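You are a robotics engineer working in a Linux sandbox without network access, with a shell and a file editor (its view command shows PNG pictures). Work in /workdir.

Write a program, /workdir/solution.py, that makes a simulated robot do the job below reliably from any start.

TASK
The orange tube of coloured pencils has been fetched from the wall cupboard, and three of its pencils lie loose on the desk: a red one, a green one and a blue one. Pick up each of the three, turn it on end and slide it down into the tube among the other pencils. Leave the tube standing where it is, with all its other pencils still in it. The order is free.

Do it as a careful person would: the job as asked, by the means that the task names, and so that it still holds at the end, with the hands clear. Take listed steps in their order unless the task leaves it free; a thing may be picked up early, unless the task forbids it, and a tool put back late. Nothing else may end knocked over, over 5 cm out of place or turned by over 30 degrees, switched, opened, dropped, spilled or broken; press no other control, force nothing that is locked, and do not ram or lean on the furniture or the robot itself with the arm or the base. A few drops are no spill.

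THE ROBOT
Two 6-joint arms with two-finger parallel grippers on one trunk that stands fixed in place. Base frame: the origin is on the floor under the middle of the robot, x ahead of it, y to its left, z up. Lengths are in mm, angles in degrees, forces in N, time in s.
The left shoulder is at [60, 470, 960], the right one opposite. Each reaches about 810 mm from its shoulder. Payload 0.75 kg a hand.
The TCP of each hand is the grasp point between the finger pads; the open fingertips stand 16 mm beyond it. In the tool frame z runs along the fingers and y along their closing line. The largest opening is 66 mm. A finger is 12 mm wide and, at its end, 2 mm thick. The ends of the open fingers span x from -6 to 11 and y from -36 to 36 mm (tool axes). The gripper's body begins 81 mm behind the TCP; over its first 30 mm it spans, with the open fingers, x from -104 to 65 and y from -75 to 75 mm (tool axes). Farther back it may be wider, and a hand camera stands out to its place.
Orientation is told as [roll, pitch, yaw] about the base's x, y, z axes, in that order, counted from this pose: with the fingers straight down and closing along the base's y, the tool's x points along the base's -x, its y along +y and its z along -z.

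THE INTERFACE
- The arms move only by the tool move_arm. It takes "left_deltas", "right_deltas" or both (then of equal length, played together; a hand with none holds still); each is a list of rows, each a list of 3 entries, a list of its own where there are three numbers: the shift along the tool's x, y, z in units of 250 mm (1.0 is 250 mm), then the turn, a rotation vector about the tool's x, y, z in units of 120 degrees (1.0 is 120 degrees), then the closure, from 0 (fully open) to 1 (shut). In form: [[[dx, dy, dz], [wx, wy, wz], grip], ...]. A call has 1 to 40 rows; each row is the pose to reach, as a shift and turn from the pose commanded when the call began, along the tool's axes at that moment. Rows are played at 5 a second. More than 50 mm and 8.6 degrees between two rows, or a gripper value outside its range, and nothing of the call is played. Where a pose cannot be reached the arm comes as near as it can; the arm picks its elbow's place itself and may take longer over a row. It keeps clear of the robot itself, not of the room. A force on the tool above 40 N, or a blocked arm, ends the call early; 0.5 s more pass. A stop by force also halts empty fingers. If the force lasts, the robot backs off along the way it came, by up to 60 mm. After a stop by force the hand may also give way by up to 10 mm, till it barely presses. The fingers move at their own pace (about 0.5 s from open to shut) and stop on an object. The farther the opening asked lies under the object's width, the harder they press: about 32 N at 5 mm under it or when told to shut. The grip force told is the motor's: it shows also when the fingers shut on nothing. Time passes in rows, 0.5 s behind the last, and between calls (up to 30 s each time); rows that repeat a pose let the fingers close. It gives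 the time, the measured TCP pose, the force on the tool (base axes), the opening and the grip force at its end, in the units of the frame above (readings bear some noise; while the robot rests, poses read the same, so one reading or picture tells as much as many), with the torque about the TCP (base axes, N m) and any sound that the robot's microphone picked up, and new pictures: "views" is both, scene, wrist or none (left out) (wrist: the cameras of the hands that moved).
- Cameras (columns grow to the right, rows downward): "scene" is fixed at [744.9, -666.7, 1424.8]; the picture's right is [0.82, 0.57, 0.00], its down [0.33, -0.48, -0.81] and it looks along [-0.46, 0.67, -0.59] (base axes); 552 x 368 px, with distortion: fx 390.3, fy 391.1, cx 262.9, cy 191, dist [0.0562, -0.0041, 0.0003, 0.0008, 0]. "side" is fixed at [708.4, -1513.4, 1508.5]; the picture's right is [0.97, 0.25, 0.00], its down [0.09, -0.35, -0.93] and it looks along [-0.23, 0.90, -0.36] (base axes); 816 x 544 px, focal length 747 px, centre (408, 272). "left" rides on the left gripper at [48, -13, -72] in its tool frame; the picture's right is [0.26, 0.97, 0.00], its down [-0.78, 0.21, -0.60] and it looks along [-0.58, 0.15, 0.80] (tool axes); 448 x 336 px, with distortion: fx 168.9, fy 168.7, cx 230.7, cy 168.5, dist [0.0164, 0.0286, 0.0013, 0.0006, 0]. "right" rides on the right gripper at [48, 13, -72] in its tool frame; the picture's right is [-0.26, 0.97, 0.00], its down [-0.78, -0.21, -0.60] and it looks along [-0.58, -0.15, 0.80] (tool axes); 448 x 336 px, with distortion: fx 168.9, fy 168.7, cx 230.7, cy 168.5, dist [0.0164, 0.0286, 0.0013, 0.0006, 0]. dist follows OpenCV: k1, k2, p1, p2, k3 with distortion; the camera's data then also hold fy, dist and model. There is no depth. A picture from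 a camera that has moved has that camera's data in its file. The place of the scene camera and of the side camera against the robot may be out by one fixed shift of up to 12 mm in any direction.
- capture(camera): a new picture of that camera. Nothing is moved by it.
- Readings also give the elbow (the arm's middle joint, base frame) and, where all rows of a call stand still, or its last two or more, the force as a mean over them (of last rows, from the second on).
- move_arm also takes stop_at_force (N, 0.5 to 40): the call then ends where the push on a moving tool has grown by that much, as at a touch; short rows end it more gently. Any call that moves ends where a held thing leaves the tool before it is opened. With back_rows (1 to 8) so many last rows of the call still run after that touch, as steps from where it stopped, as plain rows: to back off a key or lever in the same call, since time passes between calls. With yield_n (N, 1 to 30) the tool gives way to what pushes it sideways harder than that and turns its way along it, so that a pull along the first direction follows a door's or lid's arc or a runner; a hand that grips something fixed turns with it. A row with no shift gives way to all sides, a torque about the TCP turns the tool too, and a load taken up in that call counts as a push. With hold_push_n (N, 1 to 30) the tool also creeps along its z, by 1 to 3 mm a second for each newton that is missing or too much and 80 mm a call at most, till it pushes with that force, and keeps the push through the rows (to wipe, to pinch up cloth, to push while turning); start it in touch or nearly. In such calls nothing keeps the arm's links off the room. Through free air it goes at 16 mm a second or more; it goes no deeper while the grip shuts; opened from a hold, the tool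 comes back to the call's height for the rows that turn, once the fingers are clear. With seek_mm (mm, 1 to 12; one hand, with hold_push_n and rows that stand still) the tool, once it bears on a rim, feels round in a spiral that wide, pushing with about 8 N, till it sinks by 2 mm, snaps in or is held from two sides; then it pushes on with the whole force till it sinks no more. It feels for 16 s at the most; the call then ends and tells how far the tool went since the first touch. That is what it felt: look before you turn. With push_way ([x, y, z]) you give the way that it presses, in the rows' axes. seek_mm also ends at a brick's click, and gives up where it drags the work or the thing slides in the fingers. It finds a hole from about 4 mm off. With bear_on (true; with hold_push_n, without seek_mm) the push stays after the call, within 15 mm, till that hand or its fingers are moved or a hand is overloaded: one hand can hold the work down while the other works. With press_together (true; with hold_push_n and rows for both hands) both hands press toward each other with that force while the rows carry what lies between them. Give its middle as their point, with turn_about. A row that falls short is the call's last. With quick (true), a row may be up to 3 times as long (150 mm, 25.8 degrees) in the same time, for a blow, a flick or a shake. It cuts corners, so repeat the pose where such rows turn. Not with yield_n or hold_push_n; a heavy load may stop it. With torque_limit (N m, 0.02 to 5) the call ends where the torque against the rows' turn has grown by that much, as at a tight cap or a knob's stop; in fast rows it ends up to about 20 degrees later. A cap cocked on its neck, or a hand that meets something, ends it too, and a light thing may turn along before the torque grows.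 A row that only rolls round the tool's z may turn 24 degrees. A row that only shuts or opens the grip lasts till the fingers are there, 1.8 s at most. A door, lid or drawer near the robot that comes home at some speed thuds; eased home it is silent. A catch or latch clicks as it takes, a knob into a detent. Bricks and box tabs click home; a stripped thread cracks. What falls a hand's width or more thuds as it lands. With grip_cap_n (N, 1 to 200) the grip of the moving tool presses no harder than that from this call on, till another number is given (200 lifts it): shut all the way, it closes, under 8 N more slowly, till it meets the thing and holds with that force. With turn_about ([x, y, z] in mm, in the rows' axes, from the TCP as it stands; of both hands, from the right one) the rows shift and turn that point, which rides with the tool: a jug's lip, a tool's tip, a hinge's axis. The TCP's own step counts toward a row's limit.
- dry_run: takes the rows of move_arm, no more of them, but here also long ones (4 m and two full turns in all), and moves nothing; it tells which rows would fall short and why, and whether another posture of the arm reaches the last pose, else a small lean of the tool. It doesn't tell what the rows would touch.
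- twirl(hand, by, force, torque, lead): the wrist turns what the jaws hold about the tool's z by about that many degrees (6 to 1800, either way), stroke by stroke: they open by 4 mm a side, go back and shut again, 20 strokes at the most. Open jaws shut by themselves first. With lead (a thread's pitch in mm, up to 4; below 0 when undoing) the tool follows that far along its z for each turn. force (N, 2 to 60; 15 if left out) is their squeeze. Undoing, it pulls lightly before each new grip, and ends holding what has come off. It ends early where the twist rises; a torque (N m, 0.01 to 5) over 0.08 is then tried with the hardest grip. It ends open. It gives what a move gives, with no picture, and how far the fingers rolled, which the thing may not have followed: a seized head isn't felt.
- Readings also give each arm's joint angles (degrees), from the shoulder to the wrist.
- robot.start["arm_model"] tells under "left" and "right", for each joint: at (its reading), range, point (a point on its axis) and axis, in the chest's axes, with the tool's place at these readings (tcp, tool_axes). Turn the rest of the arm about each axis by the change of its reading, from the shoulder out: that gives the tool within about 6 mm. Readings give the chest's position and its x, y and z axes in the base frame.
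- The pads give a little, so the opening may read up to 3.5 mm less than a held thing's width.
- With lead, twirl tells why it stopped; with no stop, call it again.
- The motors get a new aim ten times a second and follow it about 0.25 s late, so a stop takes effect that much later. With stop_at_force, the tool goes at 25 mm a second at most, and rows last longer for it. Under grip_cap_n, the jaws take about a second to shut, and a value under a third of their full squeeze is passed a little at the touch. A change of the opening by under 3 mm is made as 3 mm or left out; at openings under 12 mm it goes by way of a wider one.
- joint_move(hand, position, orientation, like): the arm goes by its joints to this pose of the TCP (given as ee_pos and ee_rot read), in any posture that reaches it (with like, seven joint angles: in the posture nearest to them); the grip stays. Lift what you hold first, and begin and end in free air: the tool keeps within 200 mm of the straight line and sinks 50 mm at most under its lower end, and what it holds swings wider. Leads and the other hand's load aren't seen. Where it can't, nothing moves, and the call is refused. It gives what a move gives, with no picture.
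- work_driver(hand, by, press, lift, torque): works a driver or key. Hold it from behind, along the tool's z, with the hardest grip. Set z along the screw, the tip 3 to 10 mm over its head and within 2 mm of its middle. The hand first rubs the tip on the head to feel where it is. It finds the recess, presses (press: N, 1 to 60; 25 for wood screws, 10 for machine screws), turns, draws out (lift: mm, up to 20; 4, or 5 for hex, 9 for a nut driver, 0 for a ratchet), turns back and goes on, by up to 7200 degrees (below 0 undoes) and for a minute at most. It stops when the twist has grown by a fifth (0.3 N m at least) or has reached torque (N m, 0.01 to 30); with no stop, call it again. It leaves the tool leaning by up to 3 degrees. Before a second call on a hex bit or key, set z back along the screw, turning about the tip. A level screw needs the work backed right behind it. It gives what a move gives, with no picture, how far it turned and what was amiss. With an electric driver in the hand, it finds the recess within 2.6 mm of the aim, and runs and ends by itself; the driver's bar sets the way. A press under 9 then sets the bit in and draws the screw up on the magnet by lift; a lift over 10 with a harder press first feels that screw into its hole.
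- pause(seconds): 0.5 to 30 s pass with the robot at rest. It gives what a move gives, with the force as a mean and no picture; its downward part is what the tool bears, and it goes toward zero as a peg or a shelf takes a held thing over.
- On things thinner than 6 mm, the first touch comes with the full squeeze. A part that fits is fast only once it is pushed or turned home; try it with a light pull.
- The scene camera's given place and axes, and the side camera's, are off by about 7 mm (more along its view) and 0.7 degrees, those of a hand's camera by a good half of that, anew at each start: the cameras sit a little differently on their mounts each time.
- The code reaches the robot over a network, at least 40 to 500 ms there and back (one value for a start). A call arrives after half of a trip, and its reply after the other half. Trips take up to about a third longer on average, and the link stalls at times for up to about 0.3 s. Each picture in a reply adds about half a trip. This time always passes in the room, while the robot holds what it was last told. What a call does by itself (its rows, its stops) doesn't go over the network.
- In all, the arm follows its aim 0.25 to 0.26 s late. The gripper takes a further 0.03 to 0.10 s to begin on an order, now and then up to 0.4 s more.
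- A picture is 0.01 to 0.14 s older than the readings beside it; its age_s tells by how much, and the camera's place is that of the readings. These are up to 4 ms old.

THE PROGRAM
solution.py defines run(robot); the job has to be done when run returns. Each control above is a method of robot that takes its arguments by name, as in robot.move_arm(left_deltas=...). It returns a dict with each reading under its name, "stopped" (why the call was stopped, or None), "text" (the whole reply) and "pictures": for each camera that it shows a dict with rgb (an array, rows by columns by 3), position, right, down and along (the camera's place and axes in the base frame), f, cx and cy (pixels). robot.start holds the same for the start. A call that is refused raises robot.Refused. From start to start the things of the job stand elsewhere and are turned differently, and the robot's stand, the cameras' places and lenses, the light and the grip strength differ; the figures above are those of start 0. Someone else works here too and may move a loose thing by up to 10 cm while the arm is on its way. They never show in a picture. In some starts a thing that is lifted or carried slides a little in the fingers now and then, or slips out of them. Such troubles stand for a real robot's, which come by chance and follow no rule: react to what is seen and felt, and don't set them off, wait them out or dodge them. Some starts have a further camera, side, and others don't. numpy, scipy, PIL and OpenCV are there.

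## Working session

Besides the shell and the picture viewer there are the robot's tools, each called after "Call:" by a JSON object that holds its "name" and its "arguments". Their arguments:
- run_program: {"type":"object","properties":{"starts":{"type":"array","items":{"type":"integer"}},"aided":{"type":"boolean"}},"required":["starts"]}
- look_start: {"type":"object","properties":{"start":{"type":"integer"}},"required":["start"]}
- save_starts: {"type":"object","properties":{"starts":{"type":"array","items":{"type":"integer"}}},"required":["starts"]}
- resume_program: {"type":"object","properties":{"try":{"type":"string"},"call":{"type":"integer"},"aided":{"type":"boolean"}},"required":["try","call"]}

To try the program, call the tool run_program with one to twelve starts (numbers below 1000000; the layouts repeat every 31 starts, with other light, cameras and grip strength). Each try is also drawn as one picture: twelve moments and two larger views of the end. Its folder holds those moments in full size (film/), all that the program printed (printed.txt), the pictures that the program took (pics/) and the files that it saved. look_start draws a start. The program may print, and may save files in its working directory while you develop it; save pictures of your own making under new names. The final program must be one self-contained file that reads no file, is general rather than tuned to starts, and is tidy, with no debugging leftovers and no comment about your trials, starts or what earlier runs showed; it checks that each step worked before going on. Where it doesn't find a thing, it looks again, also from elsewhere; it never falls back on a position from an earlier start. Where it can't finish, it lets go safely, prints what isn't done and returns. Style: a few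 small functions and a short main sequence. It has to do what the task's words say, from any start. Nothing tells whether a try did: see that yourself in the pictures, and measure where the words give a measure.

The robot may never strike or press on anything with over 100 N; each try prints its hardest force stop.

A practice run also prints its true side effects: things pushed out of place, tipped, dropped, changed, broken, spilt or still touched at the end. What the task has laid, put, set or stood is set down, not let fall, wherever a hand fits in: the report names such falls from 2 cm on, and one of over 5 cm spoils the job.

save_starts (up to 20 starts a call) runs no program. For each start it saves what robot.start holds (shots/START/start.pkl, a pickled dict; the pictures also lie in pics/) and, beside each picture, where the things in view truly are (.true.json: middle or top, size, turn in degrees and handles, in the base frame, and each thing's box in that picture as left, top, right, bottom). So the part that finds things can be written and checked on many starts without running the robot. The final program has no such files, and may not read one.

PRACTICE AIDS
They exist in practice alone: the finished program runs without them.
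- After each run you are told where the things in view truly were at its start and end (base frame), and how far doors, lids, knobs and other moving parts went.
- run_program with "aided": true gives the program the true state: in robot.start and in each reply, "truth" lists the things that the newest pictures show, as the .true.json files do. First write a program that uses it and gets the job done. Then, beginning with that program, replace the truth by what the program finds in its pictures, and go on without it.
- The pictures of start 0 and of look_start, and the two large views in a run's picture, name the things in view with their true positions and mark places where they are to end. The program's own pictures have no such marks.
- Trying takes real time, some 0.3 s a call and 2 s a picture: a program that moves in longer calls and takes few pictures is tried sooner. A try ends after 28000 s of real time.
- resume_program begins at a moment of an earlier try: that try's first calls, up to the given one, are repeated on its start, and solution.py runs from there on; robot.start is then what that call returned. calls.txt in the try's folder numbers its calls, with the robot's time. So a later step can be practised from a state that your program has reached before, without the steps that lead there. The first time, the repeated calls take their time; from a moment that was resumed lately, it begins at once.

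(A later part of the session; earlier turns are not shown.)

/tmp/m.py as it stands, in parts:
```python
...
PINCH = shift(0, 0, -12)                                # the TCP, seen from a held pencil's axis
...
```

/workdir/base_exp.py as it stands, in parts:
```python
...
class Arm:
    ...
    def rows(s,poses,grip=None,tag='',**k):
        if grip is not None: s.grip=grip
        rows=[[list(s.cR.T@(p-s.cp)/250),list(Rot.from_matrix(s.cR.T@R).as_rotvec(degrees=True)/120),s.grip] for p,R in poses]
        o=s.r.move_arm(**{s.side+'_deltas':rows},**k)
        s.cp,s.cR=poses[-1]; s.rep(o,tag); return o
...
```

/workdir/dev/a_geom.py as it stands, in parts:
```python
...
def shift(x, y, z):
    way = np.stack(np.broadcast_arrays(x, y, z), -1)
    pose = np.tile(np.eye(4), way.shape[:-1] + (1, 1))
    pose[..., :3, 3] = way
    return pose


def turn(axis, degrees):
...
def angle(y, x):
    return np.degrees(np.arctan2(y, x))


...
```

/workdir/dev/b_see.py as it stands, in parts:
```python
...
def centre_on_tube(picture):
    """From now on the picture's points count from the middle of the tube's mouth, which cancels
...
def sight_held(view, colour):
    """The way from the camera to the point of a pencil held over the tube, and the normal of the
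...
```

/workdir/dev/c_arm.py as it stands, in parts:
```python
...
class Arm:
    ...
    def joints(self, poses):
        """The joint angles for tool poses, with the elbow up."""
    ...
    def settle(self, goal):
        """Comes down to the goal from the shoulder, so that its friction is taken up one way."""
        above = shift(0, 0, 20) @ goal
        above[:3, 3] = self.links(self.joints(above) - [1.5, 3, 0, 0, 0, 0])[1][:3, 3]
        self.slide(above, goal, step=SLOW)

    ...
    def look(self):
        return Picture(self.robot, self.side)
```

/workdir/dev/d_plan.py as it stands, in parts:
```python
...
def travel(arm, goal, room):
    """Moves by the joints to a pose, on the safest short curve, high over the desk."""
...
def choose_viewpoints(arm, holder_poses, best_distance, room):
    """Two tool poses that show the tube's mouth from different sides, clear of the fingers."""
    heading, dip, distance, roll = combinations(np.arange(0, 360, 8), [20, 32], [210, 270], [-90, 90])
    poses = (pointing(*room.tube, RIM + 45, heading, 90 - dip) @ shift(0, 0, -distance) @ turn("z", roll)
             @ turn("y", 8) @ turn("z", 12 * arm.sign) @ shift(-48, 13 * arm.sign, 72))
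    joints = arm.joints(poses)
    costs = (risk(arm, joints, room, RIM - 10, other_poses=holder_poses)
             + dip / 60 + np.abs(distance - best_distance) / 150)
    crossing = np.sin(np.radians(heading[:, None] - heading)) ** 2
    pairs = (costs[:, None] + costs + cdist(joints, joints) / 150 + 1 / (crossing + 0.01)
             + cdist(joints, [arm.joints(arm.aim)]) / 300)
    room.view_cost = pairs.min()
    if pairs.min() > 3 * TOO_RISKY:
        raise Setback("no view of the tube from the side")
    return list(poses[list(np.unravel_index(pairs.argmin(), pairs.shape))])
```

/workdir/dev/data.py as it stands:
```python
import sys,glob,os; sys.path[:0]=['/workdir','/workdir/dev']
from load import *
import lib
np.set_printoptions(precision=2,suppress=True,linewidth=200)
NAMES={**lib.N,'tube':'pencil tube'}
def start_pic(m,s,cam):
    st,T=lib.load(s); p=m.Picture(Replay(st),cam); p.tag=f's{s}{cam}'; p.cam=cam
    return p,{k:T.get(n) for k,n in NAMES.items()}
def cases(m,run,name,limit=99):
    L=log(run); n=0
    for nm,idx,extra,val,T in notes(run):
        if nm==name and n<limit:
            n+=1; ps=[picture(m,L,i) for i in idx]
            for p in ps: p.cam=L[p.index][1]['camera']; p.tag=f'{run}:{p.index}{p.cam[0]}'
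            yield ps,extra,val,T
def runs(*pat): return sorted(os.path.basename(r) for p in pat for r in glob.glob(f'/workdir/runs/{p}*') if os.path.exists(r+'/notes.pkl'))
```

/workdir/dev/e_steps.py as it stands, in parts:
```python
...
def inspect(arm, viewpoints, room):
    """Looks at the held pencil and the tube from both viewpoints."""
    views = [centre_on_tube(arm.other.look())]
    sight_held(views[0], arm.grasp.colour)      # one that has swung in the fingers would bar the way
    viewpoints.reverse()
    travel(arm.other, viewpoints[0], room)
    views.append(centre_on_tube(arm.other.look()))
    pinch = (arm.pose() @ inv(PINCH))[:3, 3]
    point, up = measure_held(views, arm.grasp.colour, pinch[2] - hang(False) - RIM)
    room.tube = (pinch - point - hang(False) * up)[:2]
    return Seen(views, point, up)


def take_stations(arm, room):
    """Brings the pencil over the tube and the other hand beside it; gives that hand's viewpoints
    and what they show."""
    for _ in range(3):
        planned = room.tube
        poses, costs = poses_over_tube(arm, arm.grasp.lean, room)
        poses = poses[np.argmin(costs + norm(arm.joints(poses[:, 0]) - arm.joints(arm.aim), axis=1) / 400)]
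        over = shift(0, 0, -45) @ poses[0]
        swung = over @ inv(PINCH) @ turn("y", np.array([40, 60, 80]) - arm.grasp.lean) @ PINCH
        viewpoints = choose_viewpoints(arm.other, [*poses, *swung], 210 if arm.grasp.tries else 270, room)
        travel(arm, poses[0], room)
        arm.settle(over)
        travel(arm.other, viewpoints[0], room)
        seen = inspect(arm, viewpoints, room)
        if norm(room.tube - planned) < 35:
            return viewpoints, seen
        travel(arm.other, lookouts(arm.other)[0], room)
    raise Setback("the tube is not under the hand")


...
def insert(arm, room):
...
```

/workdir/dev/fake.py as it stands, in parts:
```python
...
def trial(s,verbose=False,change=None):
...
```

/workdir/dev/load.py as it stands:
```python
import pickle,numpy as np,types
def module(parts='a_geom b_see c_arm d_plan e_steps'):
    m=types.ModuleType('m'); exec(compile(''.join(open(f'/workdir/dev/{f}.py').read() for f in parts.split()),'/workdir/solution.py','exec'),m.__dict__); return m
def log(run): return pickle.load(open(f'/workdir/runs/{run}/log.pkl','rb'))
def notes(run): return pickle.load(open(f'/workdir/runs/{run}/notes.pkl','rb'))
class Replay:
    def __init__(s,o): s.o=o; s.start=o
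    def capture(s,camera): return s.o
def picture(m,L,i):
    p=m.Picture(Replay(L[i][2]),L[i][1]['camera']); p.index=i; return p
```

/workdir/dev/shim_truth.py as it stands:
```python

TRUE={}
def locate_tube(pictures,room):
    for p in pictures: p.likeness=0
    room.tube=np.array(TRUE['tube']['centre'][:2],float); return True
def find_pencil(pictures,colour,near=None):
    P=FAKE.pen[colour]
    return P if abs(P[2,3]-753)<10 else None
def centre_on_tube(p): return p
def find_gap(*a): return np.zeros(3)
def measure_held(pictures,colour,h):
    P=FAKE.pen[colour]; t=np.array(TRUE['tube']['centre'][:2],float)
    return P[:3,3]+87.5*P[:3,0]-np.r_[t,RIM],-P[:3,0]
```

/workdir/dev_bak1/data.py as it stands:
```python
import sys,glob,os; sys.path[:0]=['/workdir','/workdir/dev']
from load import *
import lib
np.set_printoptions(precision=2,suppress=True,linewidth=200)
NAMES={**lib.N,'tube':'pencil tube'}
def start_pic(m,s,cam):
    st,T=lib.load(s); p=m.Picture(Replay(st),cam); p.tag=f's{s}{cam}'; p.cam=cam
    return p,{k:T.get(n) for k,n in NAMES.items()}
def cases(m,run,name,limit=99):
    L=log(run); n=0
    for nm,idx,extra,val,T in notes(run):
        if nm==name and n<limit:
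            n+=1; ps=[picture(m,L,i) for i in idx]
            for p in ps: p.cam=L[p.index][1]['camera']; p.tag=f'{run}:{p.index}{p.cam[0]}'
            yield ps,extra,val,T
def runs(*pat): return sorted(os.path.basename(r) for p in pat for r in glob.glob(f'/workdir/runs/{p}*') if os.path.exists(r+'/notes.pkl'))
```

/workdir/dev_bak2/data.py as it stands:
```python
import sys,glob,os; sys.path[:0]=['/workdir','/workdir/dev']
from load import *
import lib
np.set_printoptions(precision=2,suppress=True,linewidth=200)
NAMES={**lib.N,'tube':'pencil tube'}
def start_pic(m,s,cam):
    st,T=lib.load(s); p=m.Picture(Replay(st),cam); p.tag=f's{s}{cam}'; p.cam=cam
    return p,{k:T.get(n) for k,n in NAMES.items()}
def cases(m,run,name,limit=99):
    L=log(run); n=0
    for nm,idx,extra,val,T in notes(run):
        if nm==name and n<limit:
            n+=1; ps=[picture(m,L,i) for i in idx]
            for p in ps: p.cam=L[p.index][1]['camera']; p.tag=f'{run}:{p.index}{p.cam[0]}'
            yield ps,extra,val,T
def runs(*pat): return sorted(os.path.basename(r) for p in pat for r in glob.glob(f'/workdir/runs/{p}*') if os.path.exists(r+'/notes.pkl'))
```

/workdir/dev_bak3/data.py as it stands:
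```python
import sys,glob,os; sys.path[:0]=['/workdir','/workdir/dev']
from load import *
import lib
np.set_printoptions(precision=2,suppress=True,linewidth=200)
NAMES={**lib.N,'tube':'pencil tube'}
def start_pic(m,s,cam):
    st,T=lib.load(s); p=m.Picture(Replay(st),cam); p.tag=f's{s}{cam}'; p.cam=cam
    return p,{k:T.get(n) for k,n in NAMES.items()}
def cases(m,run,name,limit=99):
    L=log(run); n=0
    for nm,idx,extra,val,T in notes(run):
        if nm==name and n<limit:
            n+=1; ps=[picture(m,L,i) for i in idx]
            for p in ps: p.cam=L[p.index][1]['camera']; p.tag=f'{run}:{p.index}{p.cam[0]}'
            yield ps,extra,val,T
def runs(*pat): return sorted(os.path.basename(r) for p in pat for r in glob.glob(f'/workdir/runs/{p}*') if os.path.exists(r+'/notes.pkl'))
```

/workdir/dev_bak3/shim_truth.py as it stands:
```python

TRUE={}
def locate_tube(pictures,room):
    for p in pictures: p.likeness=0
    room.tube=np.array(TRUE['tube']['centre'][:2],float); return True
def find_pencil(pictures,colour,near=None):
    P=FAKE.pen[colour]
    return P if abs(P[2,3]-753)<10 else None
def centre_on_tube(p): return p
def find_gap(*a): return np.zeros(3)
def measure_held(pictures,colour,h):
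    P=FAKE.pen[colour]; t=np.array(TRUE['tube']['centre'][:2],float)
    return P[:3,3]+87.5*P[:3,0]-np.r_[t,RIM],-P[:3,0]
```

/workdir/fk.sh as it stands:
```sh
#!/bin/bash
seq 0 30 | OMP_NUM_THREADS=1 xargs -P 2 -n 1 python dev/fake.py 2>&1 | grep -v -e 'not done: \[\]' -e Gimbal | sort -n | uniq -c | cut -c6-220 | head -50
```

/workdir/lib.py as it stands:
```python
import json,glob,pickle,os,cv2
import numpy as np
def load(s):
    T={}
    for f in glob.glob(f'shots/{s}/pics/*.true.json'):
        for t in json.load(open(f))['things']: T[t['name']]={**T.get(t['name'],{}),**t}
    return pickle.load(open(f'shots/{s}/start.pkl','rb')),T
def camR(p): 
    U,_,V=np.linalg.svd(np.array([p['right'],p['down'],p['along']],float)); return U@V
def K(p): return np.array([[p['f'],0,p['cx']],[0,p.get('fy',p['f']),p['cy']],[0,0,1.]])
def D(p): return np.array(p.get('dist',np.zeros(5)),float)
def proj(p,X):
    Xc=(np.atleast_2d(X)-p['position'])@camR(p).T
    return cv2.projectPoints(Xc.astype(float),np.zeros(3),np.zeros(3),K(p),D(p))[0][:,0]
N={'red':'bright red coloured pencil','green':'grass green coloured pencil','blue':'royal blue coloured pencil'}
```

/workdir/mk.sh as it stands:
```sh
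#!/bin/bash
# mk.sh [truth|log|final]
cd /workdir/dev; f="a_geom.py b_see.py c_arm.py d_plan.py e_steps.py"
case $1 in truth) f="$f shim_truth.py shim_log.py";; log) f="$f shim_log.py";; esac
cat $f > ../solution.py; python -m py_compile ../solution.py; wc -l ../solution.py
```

```bash
cd /workdir && echo 'def sight_held(v,c): pass' >> dev/shim_truth.py; ./fk.sh | awk '{print $2":"$10}' | tr '\n' ' '; echo; cp dev/e_steps.py /tmp/e_new.py; cp dev_bak3/e_steps.py dev/e_steps.py;  ./fk.sh | awk '{print $2":"$10}' | tr '\n' ' '; echo; cp /tmp/e_new.py dev/e_steps.py; seq 0 30 | OMP_NUM_THREADS=1 xargs -P 2 -n 1 python dev/t_fan2.py 2>&1 | grep -v Gimbal | sort -n | sed 's/ t \[[^]]*\]//g;s/ [gb]\* o [0-9]* |//g;s/ [rgb] o//g;s/ |//g' | tr '\n' '|' | cut -c1-2000
```

```text
0:4.5 1:4.3 2:4.3 3:4.3 4:4.1 5:4.4 6:4.8 7:4.4 8:4.3 9:4.4 10:4.5 11:4.6 12:4.3 13:4.6 14:4.3 15:4.5 16:4.3 17:4.6 18:4.5 19:5.0 20:4.2 21:4.7 22:4.4 23:4.2 24:4.0 25:4.6 26:4.5 27:4.6 28:4.2 29:4.5 30:5.6 
0:4.1 1:3.7 2:3.6 3:3.9 4:3.7 5:4.0 6:3.9 7:4.0 8:4.2 9:4.1 10:3.8 11:3.8 12:3.7 13:4.0 14:3.7 15:3.8 16:3.7 17:4.0 18:3.7 19:3.8 20:3.7 21:3.6 22:3.5 23:3.5 24:3.6 25:4.0 26:3.8 27:3.8 28:3.7 29:3.8 30:4.9 
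0 96 96 96|1 98 56 37|2 79 43 58|3 140 135 135|4 76 113 85|5 103 83 83|6 85 109 117|7 96 96 96|8 124 99 82|9 96 96 96|10 77 65 65|11 66 85 85|12 98 57 38|13 82 82 82|14 27 51 51|15 67 85 85|16 67 48 14|17 85 109 93|18 1 89 34|19 72 96 72|20 68 39 19|21 52 72 20|22 74 53 45|23 57 52 67|24 73 49 40|25 82 82 82|26 95 82 82|27 93 87 94|28 76 113 85|29 118 90 60|30 110 85 53|
```

```bash
cd /workdir && cat > dev/t_vp.py <<'E'
import sys; sys.path.insert(0,'/workdir/dev'); sys.path.insert(0,'/workdir')
import numpy as np, io, contextlib, fake
for s in sys.argv[1:]:
    out=[]
    def change(f,M):
        cv=M['choose_viewpoints']
        def q(arm,hp,bd,room):
            v=cv(arm,hp,bd,room); c=[M['place'](p,[(48,-13*arm.sign,-72)])[0]-[*room.tube,961] for p in v]
            hd=[M['angle'](x[1],x[0]) for x in c]; h0=M['angle'](hp[0][1,2],hp[0][0,2])
            out.append((sum(np.linalg.norm(x)>240 for x in c),sum(x[2]/np.linalg.norm(x)>.45 for x in c),abs((hd[0]-hd[1]+180)%360-180),np.linalg.norm(arm.joints(v[0])-arm.joints(v[1])))); return v
        M['choose_viewpoints']=q
    with contextlib.redirect_stdout(io.StringIO()): fake.trial(int(s),change=change)
    for o in out: print(*np.round(o).astype(int))
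E
st(){ seq 0 30 | OMP_NUM_THREADS=1 xargs -P 2 -n 1 python dev/t_vp.py 2>/dev/null | python -c "
import sys,numpy as np; a=np.loadtxt(sys.stdin); print('far',np.bincount(a[:,0].astype(int)),'steep',np.bincount(a[:,1].astype(int)),'cross',np.percentile(a[:,2],[0,25,50,75,100]),'dq',np.percentile(a[:,3],[0,50,100]))"; }
st; cp dev_bak3/e_steps.py dev/e_steps.py; st; cp /tmp/e_new.py dev/e_steps.py
```

```text
far [ 0 23 70] steep [32 61] cross [ 40.  64.  72.  72. 104.] dq [118. 157. 231.]
far [51 38  4] steep [ 5 78 10] cross [48. 72. 72. 80. 88.] dq [103. 154. 177.]
```

```bash
cd /workdir && cat > dev/t_dist.py <<'E'
from data import *
import warnings; warnings.simplefilter('ignore')
m=module(); rows=[]
for r in runs(*sys.argv[1:]):
    L=log(r)
    for nm,idx,e,v,T in notes(r):
        if nm!='measure_held' or v is None: continue
        P=T[e[1]]; tb=np.array(T['tube']['centre'])
        cams=[np.array(list(L[i][2]['pictures'].values())[0]['position'])-[*tb[:2],961] for i in idx]
        far=sum(np.linalg.norm(c)>240 for c in cams); cr=abs((m.angle(cams[0][1],cams[0][0])-m.angle(cams[1][1],cams[1][0])+180)%360-180)
        mid=v[0]+v[1]*(P['centre'][2]-916-v[0][2])/v[1][2]
        rows.append((far,cr,np.linalg.norm(mid[:2]-(P['centre']-tb)[:2]),v[0][2]+916-P['foot_top_z'][0],np.linalg.norm((P['centre']-tb)[:2])))
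a=np.array(rows); a=a[a[:,4]<25]
for f in range(3):
    b=a[a[:,0]==f]; print(f,len(b),'xy',np.percentile(b[:,2],[50,90,100]),'z',np.percentile(b[:,3],[0,10,50,90,100]),'cross',np.percentile(b[:,1],[0,50]))
E
python dev/t_dist.py 013 014 015
```

```text
0 168 xy [2.02 4.08 6.27] z [-9.01 -4.85 -0.47  4.75 12.27] cross [49.54 65.48]
1 95 xy [ 2.74  6.94 15.61] z [-9.77 -4.54 -0.08  4.59  7.22] cross [37.38 73.41]
2 16 xy [2.27 3.12 3.79] z [-4.18 -3.55 -0.6   1.67  5.97] cross [45.06 60.75]
```

```bash
cd /workdir && sed -i 's/^a=np.array(rows)/        if rows[-1][2]>5.5 and rows[-1][4]<25: print(r,idx,np.array(rows[-1]),v[0])\na=np.array(rows)/' dev/t_dist.py && python dev/t_dist.py 013 014 015 | cut -c1-150
```

```text
013_start0 [18, 20] [ 1.   76.55  7.23  5.36 12.04] [-2.94 13.25 47.36]
013_start0 [161, 163] [ 1.   76.75  7.57  5.06 10.44] [-0.2   9.2  51.06]
013_start0 [173, 175] [ 1.   77.74  6.86  6.65 10.3 ] [-9.58  4.74  0.65]
013_start30 [35, 37] [ 1.   38.68  7.5   5.99  2.83] [-2.12 -5.46 31.99]
013_start30 [103, 105] [ 1.   54.13  5.66  4.47 14.14] [  2.38 -19.66  65.47]
014_start121 [148, 150] [ 0.   63.92  5.85  3.66  2.24] [ 5.7   3.96 49.66]
014_start121 [152, 154] [ 0.   63.9   5.55  4.39 12.  ] [ 9.05 -5.1  38.39]
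015_start118 [223, 225] [ 0.   82.49  6.23 -4.35 13.34] [ 3.71  7.77 36.65]
015_start137 [67, 69] [ 0.   56.53  6.27 -4.63 17.03] [ 8.36  0.97 58.37]
015_start141 [66, 68] [ 1.   60.26  7.49  3.36  7.07] [-10.73   2.84  35.36]
015_start141 [136, 138] [ 1.   74.96  6.01  1.98  1.41] [-2.6   4.84 48.98]
015_start144 [68, 70] [ 0.   79.72  5.78 -1.37  6.32] [-6.55  3.85 39.63]
015_start144 [121, 123] [ 1.   87.77  7.26  2.91  6.32] [ 3.51  4.2  -3.09]
015_start144 [174, 176] [ 1.   88.65  7.53  0.34  8.94] [ 9.86  3.38 51.34]
015_start144 [185, 187] [ 1.   88.24  6.67  0.92 19.42] [-6.38 13.16 -3.08]
015_start150 [61, 63] [ 1.   69.99 15.61 -4.68  8.94] [15.37 -0.56 49.32]
015_start150 [65, 67] [ 1.   70.03 10.94 -3.85 10.  ] [ 5.4   0.43 34.15]
015_start150 [72, 74] [ 1.   70.52  9.86 -4.78 11.05] [ 6.36  2.3  -2.78]
015_start150 [125, 127] [ 1.   74.44  7.   -9.77 17.09] [23.   -5.23 51.23]
015_start99 [134, 136] [ 1.   67.01  5.66  1.44  9.22] [ 5.9   9.46 39.44]
0 168 xy [2.02 4.08 6.27] z [-9.01 -4.85 -0.47  4.75 12.27] cross [49.54 65.48]
1 95 xy [ 2.74  6.94 15.61] z [-9.77 -4.54 -0.08  4.59  7.22] cross [37.38 73.41]
2 16 xy [2.27 3.12 3.79] z [-4.18 -3.55 -0.6   1.67  5.97] cross [45.06 60.75]
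```

```bash
cd /workdir && cp dev_bak3/e_steps.py dev/e_steps.py && python - <<'E'
import sys; sys.path.insert(0,'/workdir/dev'); from sub import *
sub('e_steps','''    views = [centre_on_tube(arm.other.look())]
    viewpoints.reverse()
''','''    views = [centre_on_tube(arm.other.look())]
    sight_held(views[0], arm.grasp.colour)      # one that has swung in the fingers would bar the way
    viewpoints.reverse()
''')
sub('e_steps','210 if arm.grasp.tries else 270','240 if arm.grasp.tries else 285')
sub('d_plan','[210, 270]','[240, 285]')
sub('d_plan','np.abs(distance - best_distance) / 150','np.abs(distance - best_distance) / 110')
E
st(){ seq 0 30 | OMP_NUM_THREADS=1 xargs -P 2 -n 1 python dev/t_vp.py 2>/dev/null | python -c "
import sys,numpy as np; a=np.loadtxt(sys.stdin); print('far',np.bincount(a[:,0].astype(int)),'steep',np.bincount(a[:,1].astype(int)),'cross',np.percentile(a[:,2],[0,25,50,75,100]),'dq',np.percentile(a[:,3],[0,50,100]))"; }
st; for t in t_fan2 t_fan; do seq 0 30 | OMP_NUM_THREADS=1 xargs -P 2 -n 1 python dev/$t.py 2>&1 | grep -v Gimbal | sort -n | sed 's/ t \[[^]]*\]//g;s/ [gb]\* o [0-9]* |//g;s/ [rgb] o//g;s/ |//g' | tr '\n' '|' | cut -c1-2000; echo; done; ./fk.sh | awk '{print $2":"$10}' | tr '\n' ' '
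```

```text
far [ 0 54 39] steep [ 5 88] cross [64. 72. 80. 80. 88.] dq [122. 154. 166.]
0 69 69 69|1 1 0 3|2 79 9 -1|3 113 109 109|4 56 86 66|5 39 103 103|6 39 39 24|7 51 51 51|8 114 84 74|9 69 69 69|10 0 -1 -1|11 0 -4 -4|12 0 0 3|13 37 78 37|14 31 2 2|15 0 -4 -4|16 66 0 0|17 39 78 78|18 1 68 34|19 10 98 10|20 79 -2 -6|21 16 68 29|22 30 -2 33|23 48 0 57|24 77 25 30|25 52 37 37|26 0 -4 -4|27 4 4 -13|28 49 -9 8|29 4 68 60|30 135 89 75|

0 64 69 59|1 -13 -5 3|2 32 5 -1|3 91 69 69|4 18 82 45|5 30 50 50|6 39 39 21|7 46 49 38|8 104 48 74|9 66 69 59|10 -17 -16 -9|11 0 -4 -4|12 -13 -4 -9|13 31 6 37|14 11 -15 -4|15 0 -4 -4|16 0 -20 -16|17 31 6 -3|18 0 -7 -10|19 10 15 10|20 37 -8 -16|21 4 -11 -10|22 30 -4 33|23 30 -18 -4|24 24 25 0|25 40 32 37|26 0 -4 -4|27 4 4 -13|28 41 -9 -7|29 4 -5 -9|30 132 36 75|

0:3.6 1:3.2 2:3.2 3:3.5 4:3.4 5:3.5 6:3.6 7:3.6 8:3.6 9:3.6 10:3.4 11:3.5 12:3.2 13:3.6 14:3.3 15:3.5 16:3.3 17:3.5 18:3.4 19:3.5 20:3.3 21:3.2 22:3.2 23:3.2 24:3.2 25:3.6 26:3.5 27:3.4 28:3.5 29:3.5 30:4.1 
```

```bash
cd /workdir && python - <<'E'
import sys; sys.path.insert(0,'/workdir/dev'); from sub import *
sub('e_steps','''        viewpoints = choose_viewpoints(arm.other, poses, 240 if arm.grasp.tries else 285, room)
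        travel(arm, poses[0], room)
        arm.settle(shift(0, 0, -45) @ poses[0])
''','''        over = shift(0, 0, -45) @ poses[0]
        swung = over @ inv(PINCH) @ turn("y", 70 - arm.grasp.lean) @ PINCH     # as the pencil may have
        viewpoints = choose_viewpoints(arm.other, [*poses, swung], 230 if arm.grasp.tries else 280, room)
        travel(arm, poses[0], room)
        arm.settle(over)
''')
sub('d_plan','[240, 285]','[230, 280]')
sub('d_plan','/ 110','/ 120')
E
sed -i 's/>240 for/>255 for/' dev/t_vp.py dev/t_dist.py
st(){ seq 0 30 | OMP_NUM_THREADS=1 xargs -P 2 -n 1 python dev/t_vp.py 2>/dev/null | python -c "
import sys,numpy as np; a=np.loadtxt(sys.stdin); print('far',np.bincount(a[:,0].astype(int)),'steep',np.bincount(a[:,1].astype(int)),'cross',np.percentile(a[:,2],[0,25,50,75,100]),'dq',np.percentile(a[:,3],[0,50,100]))"; }
st; for t in t_fan2 ; do seq 0 30 | OMP_NUM_THREADS=1 xargs -P 2 -n 1 python dev/$t.py 2>&1 | grep -v Gimbal | sort -n | sed 's/ t \[[^]]*\]//g;s/ [gb]\* o [0-9]* |//g;s/ [rgb] o//g;s/ |//g' | tr '\n' '|' | cut -c1-2000; echo; done; ./fk.sh | awk '{print $2":"$10}' | tr '\n' ' '
```

```text
far [24 62  7] steep [48 45] cross [48. 56. 64. 72. 96.] dq [120. 156. 236.]
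0 80 80 80|1 10 86 50|2 74 81 58|3 104 102 102|4 84 90 89|5 83 80 80|6 83 83 123|7 80 80 80|8 104 93 83|9 80 80 80|10 18 85 101|11 99 72 114|12 11 89 59|13 83 83 83|14 38 72 75|15 100 73 108|16 70 74 14|17 83 83 83|18 17 89 34|19 77 80 77|20 77 62 19|21 58 79 21|22 -1 22 28|23 62 83 51|24 84 39 36|25 80 83 83|26 32 89 89|27 133 138 91|28 84 90 89|29 123 97 60|30 131 87 72|

0:4.0 1:4.0 2:3.9 3:3.9 4:3.9 5:4.0 6:4.5 7:4.1 8:3.9 9:4.1 10:4.2 11:4.5 12:4.1 13:4.3 14:4.1 15:4.5 16:4.1 17:4.3 18:4.4 19:4.3 20:4.1 21:4.4 22:4.2 23:3.8 24:3.7 25:4.3 26:4.4 27:4.3 28:3.8 29:4.4 30:4.2 
```

```bash
cd /workdir && python - <<'E'
import sys; sys.path.insert(0,'/workdir/dev'); from sub import *
sub('d_plan','+ 1 / (crossing + 0.01)','+ 2 / (crossing + 0.01)')
E
st(){ seq 0 30 | OMP_NUM_THREADS=1 xargs -P 2 -n 1 python dev/t_vp.py 2>/dev/null | python -c "
import sys,numpy as np; a=np.loadtxt(sys.stdin); print('far',np.bincount(a[:,0].astype(int)),'steep',np.bincount(a[:,1].astype(int)),'cross',np.percentile(a[:,2],[0,25,50,75,100]),'dq',np.percentile(a[:,3],[0,50,100]))"; }
st; ./fk.sh | awk '{print $2":"$10}' | tr '\n' ' '; ./mk.sh log; python -c "print([s%31 for s in (94,96,98,99,100,103,104,105,111,112,118,121,137,139,141,144,146,150,153)])"
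```

```text
far [16 59 18] steep [38 55] cross [56. 72. 72. 80. 96.] dq [126. 159. 239.]
0:5.1 1:5.4 2:5.2 3:5.0 4:5.1 5:5.1 6:5.6 7:5.2 8:5.1 9:5.1 10:5.3 11:5.6 12:5.4 13:5.5 14:5.4 15:5.6 16:5.3 17:5.5 18:5.4 19:5.4 20:5.2 21:5.7 22:5.2 23:4.8 24:4.7 25:5.4 26:5.5 27:5.7 28:5.1 29:5.4 30:5.4 943 ../solution.py
[1, 3, 5, 6, 7, 10, 11, 12, 18, 19, 25, 28, 13, 15, 17, 20, 22, 26, 29]
```

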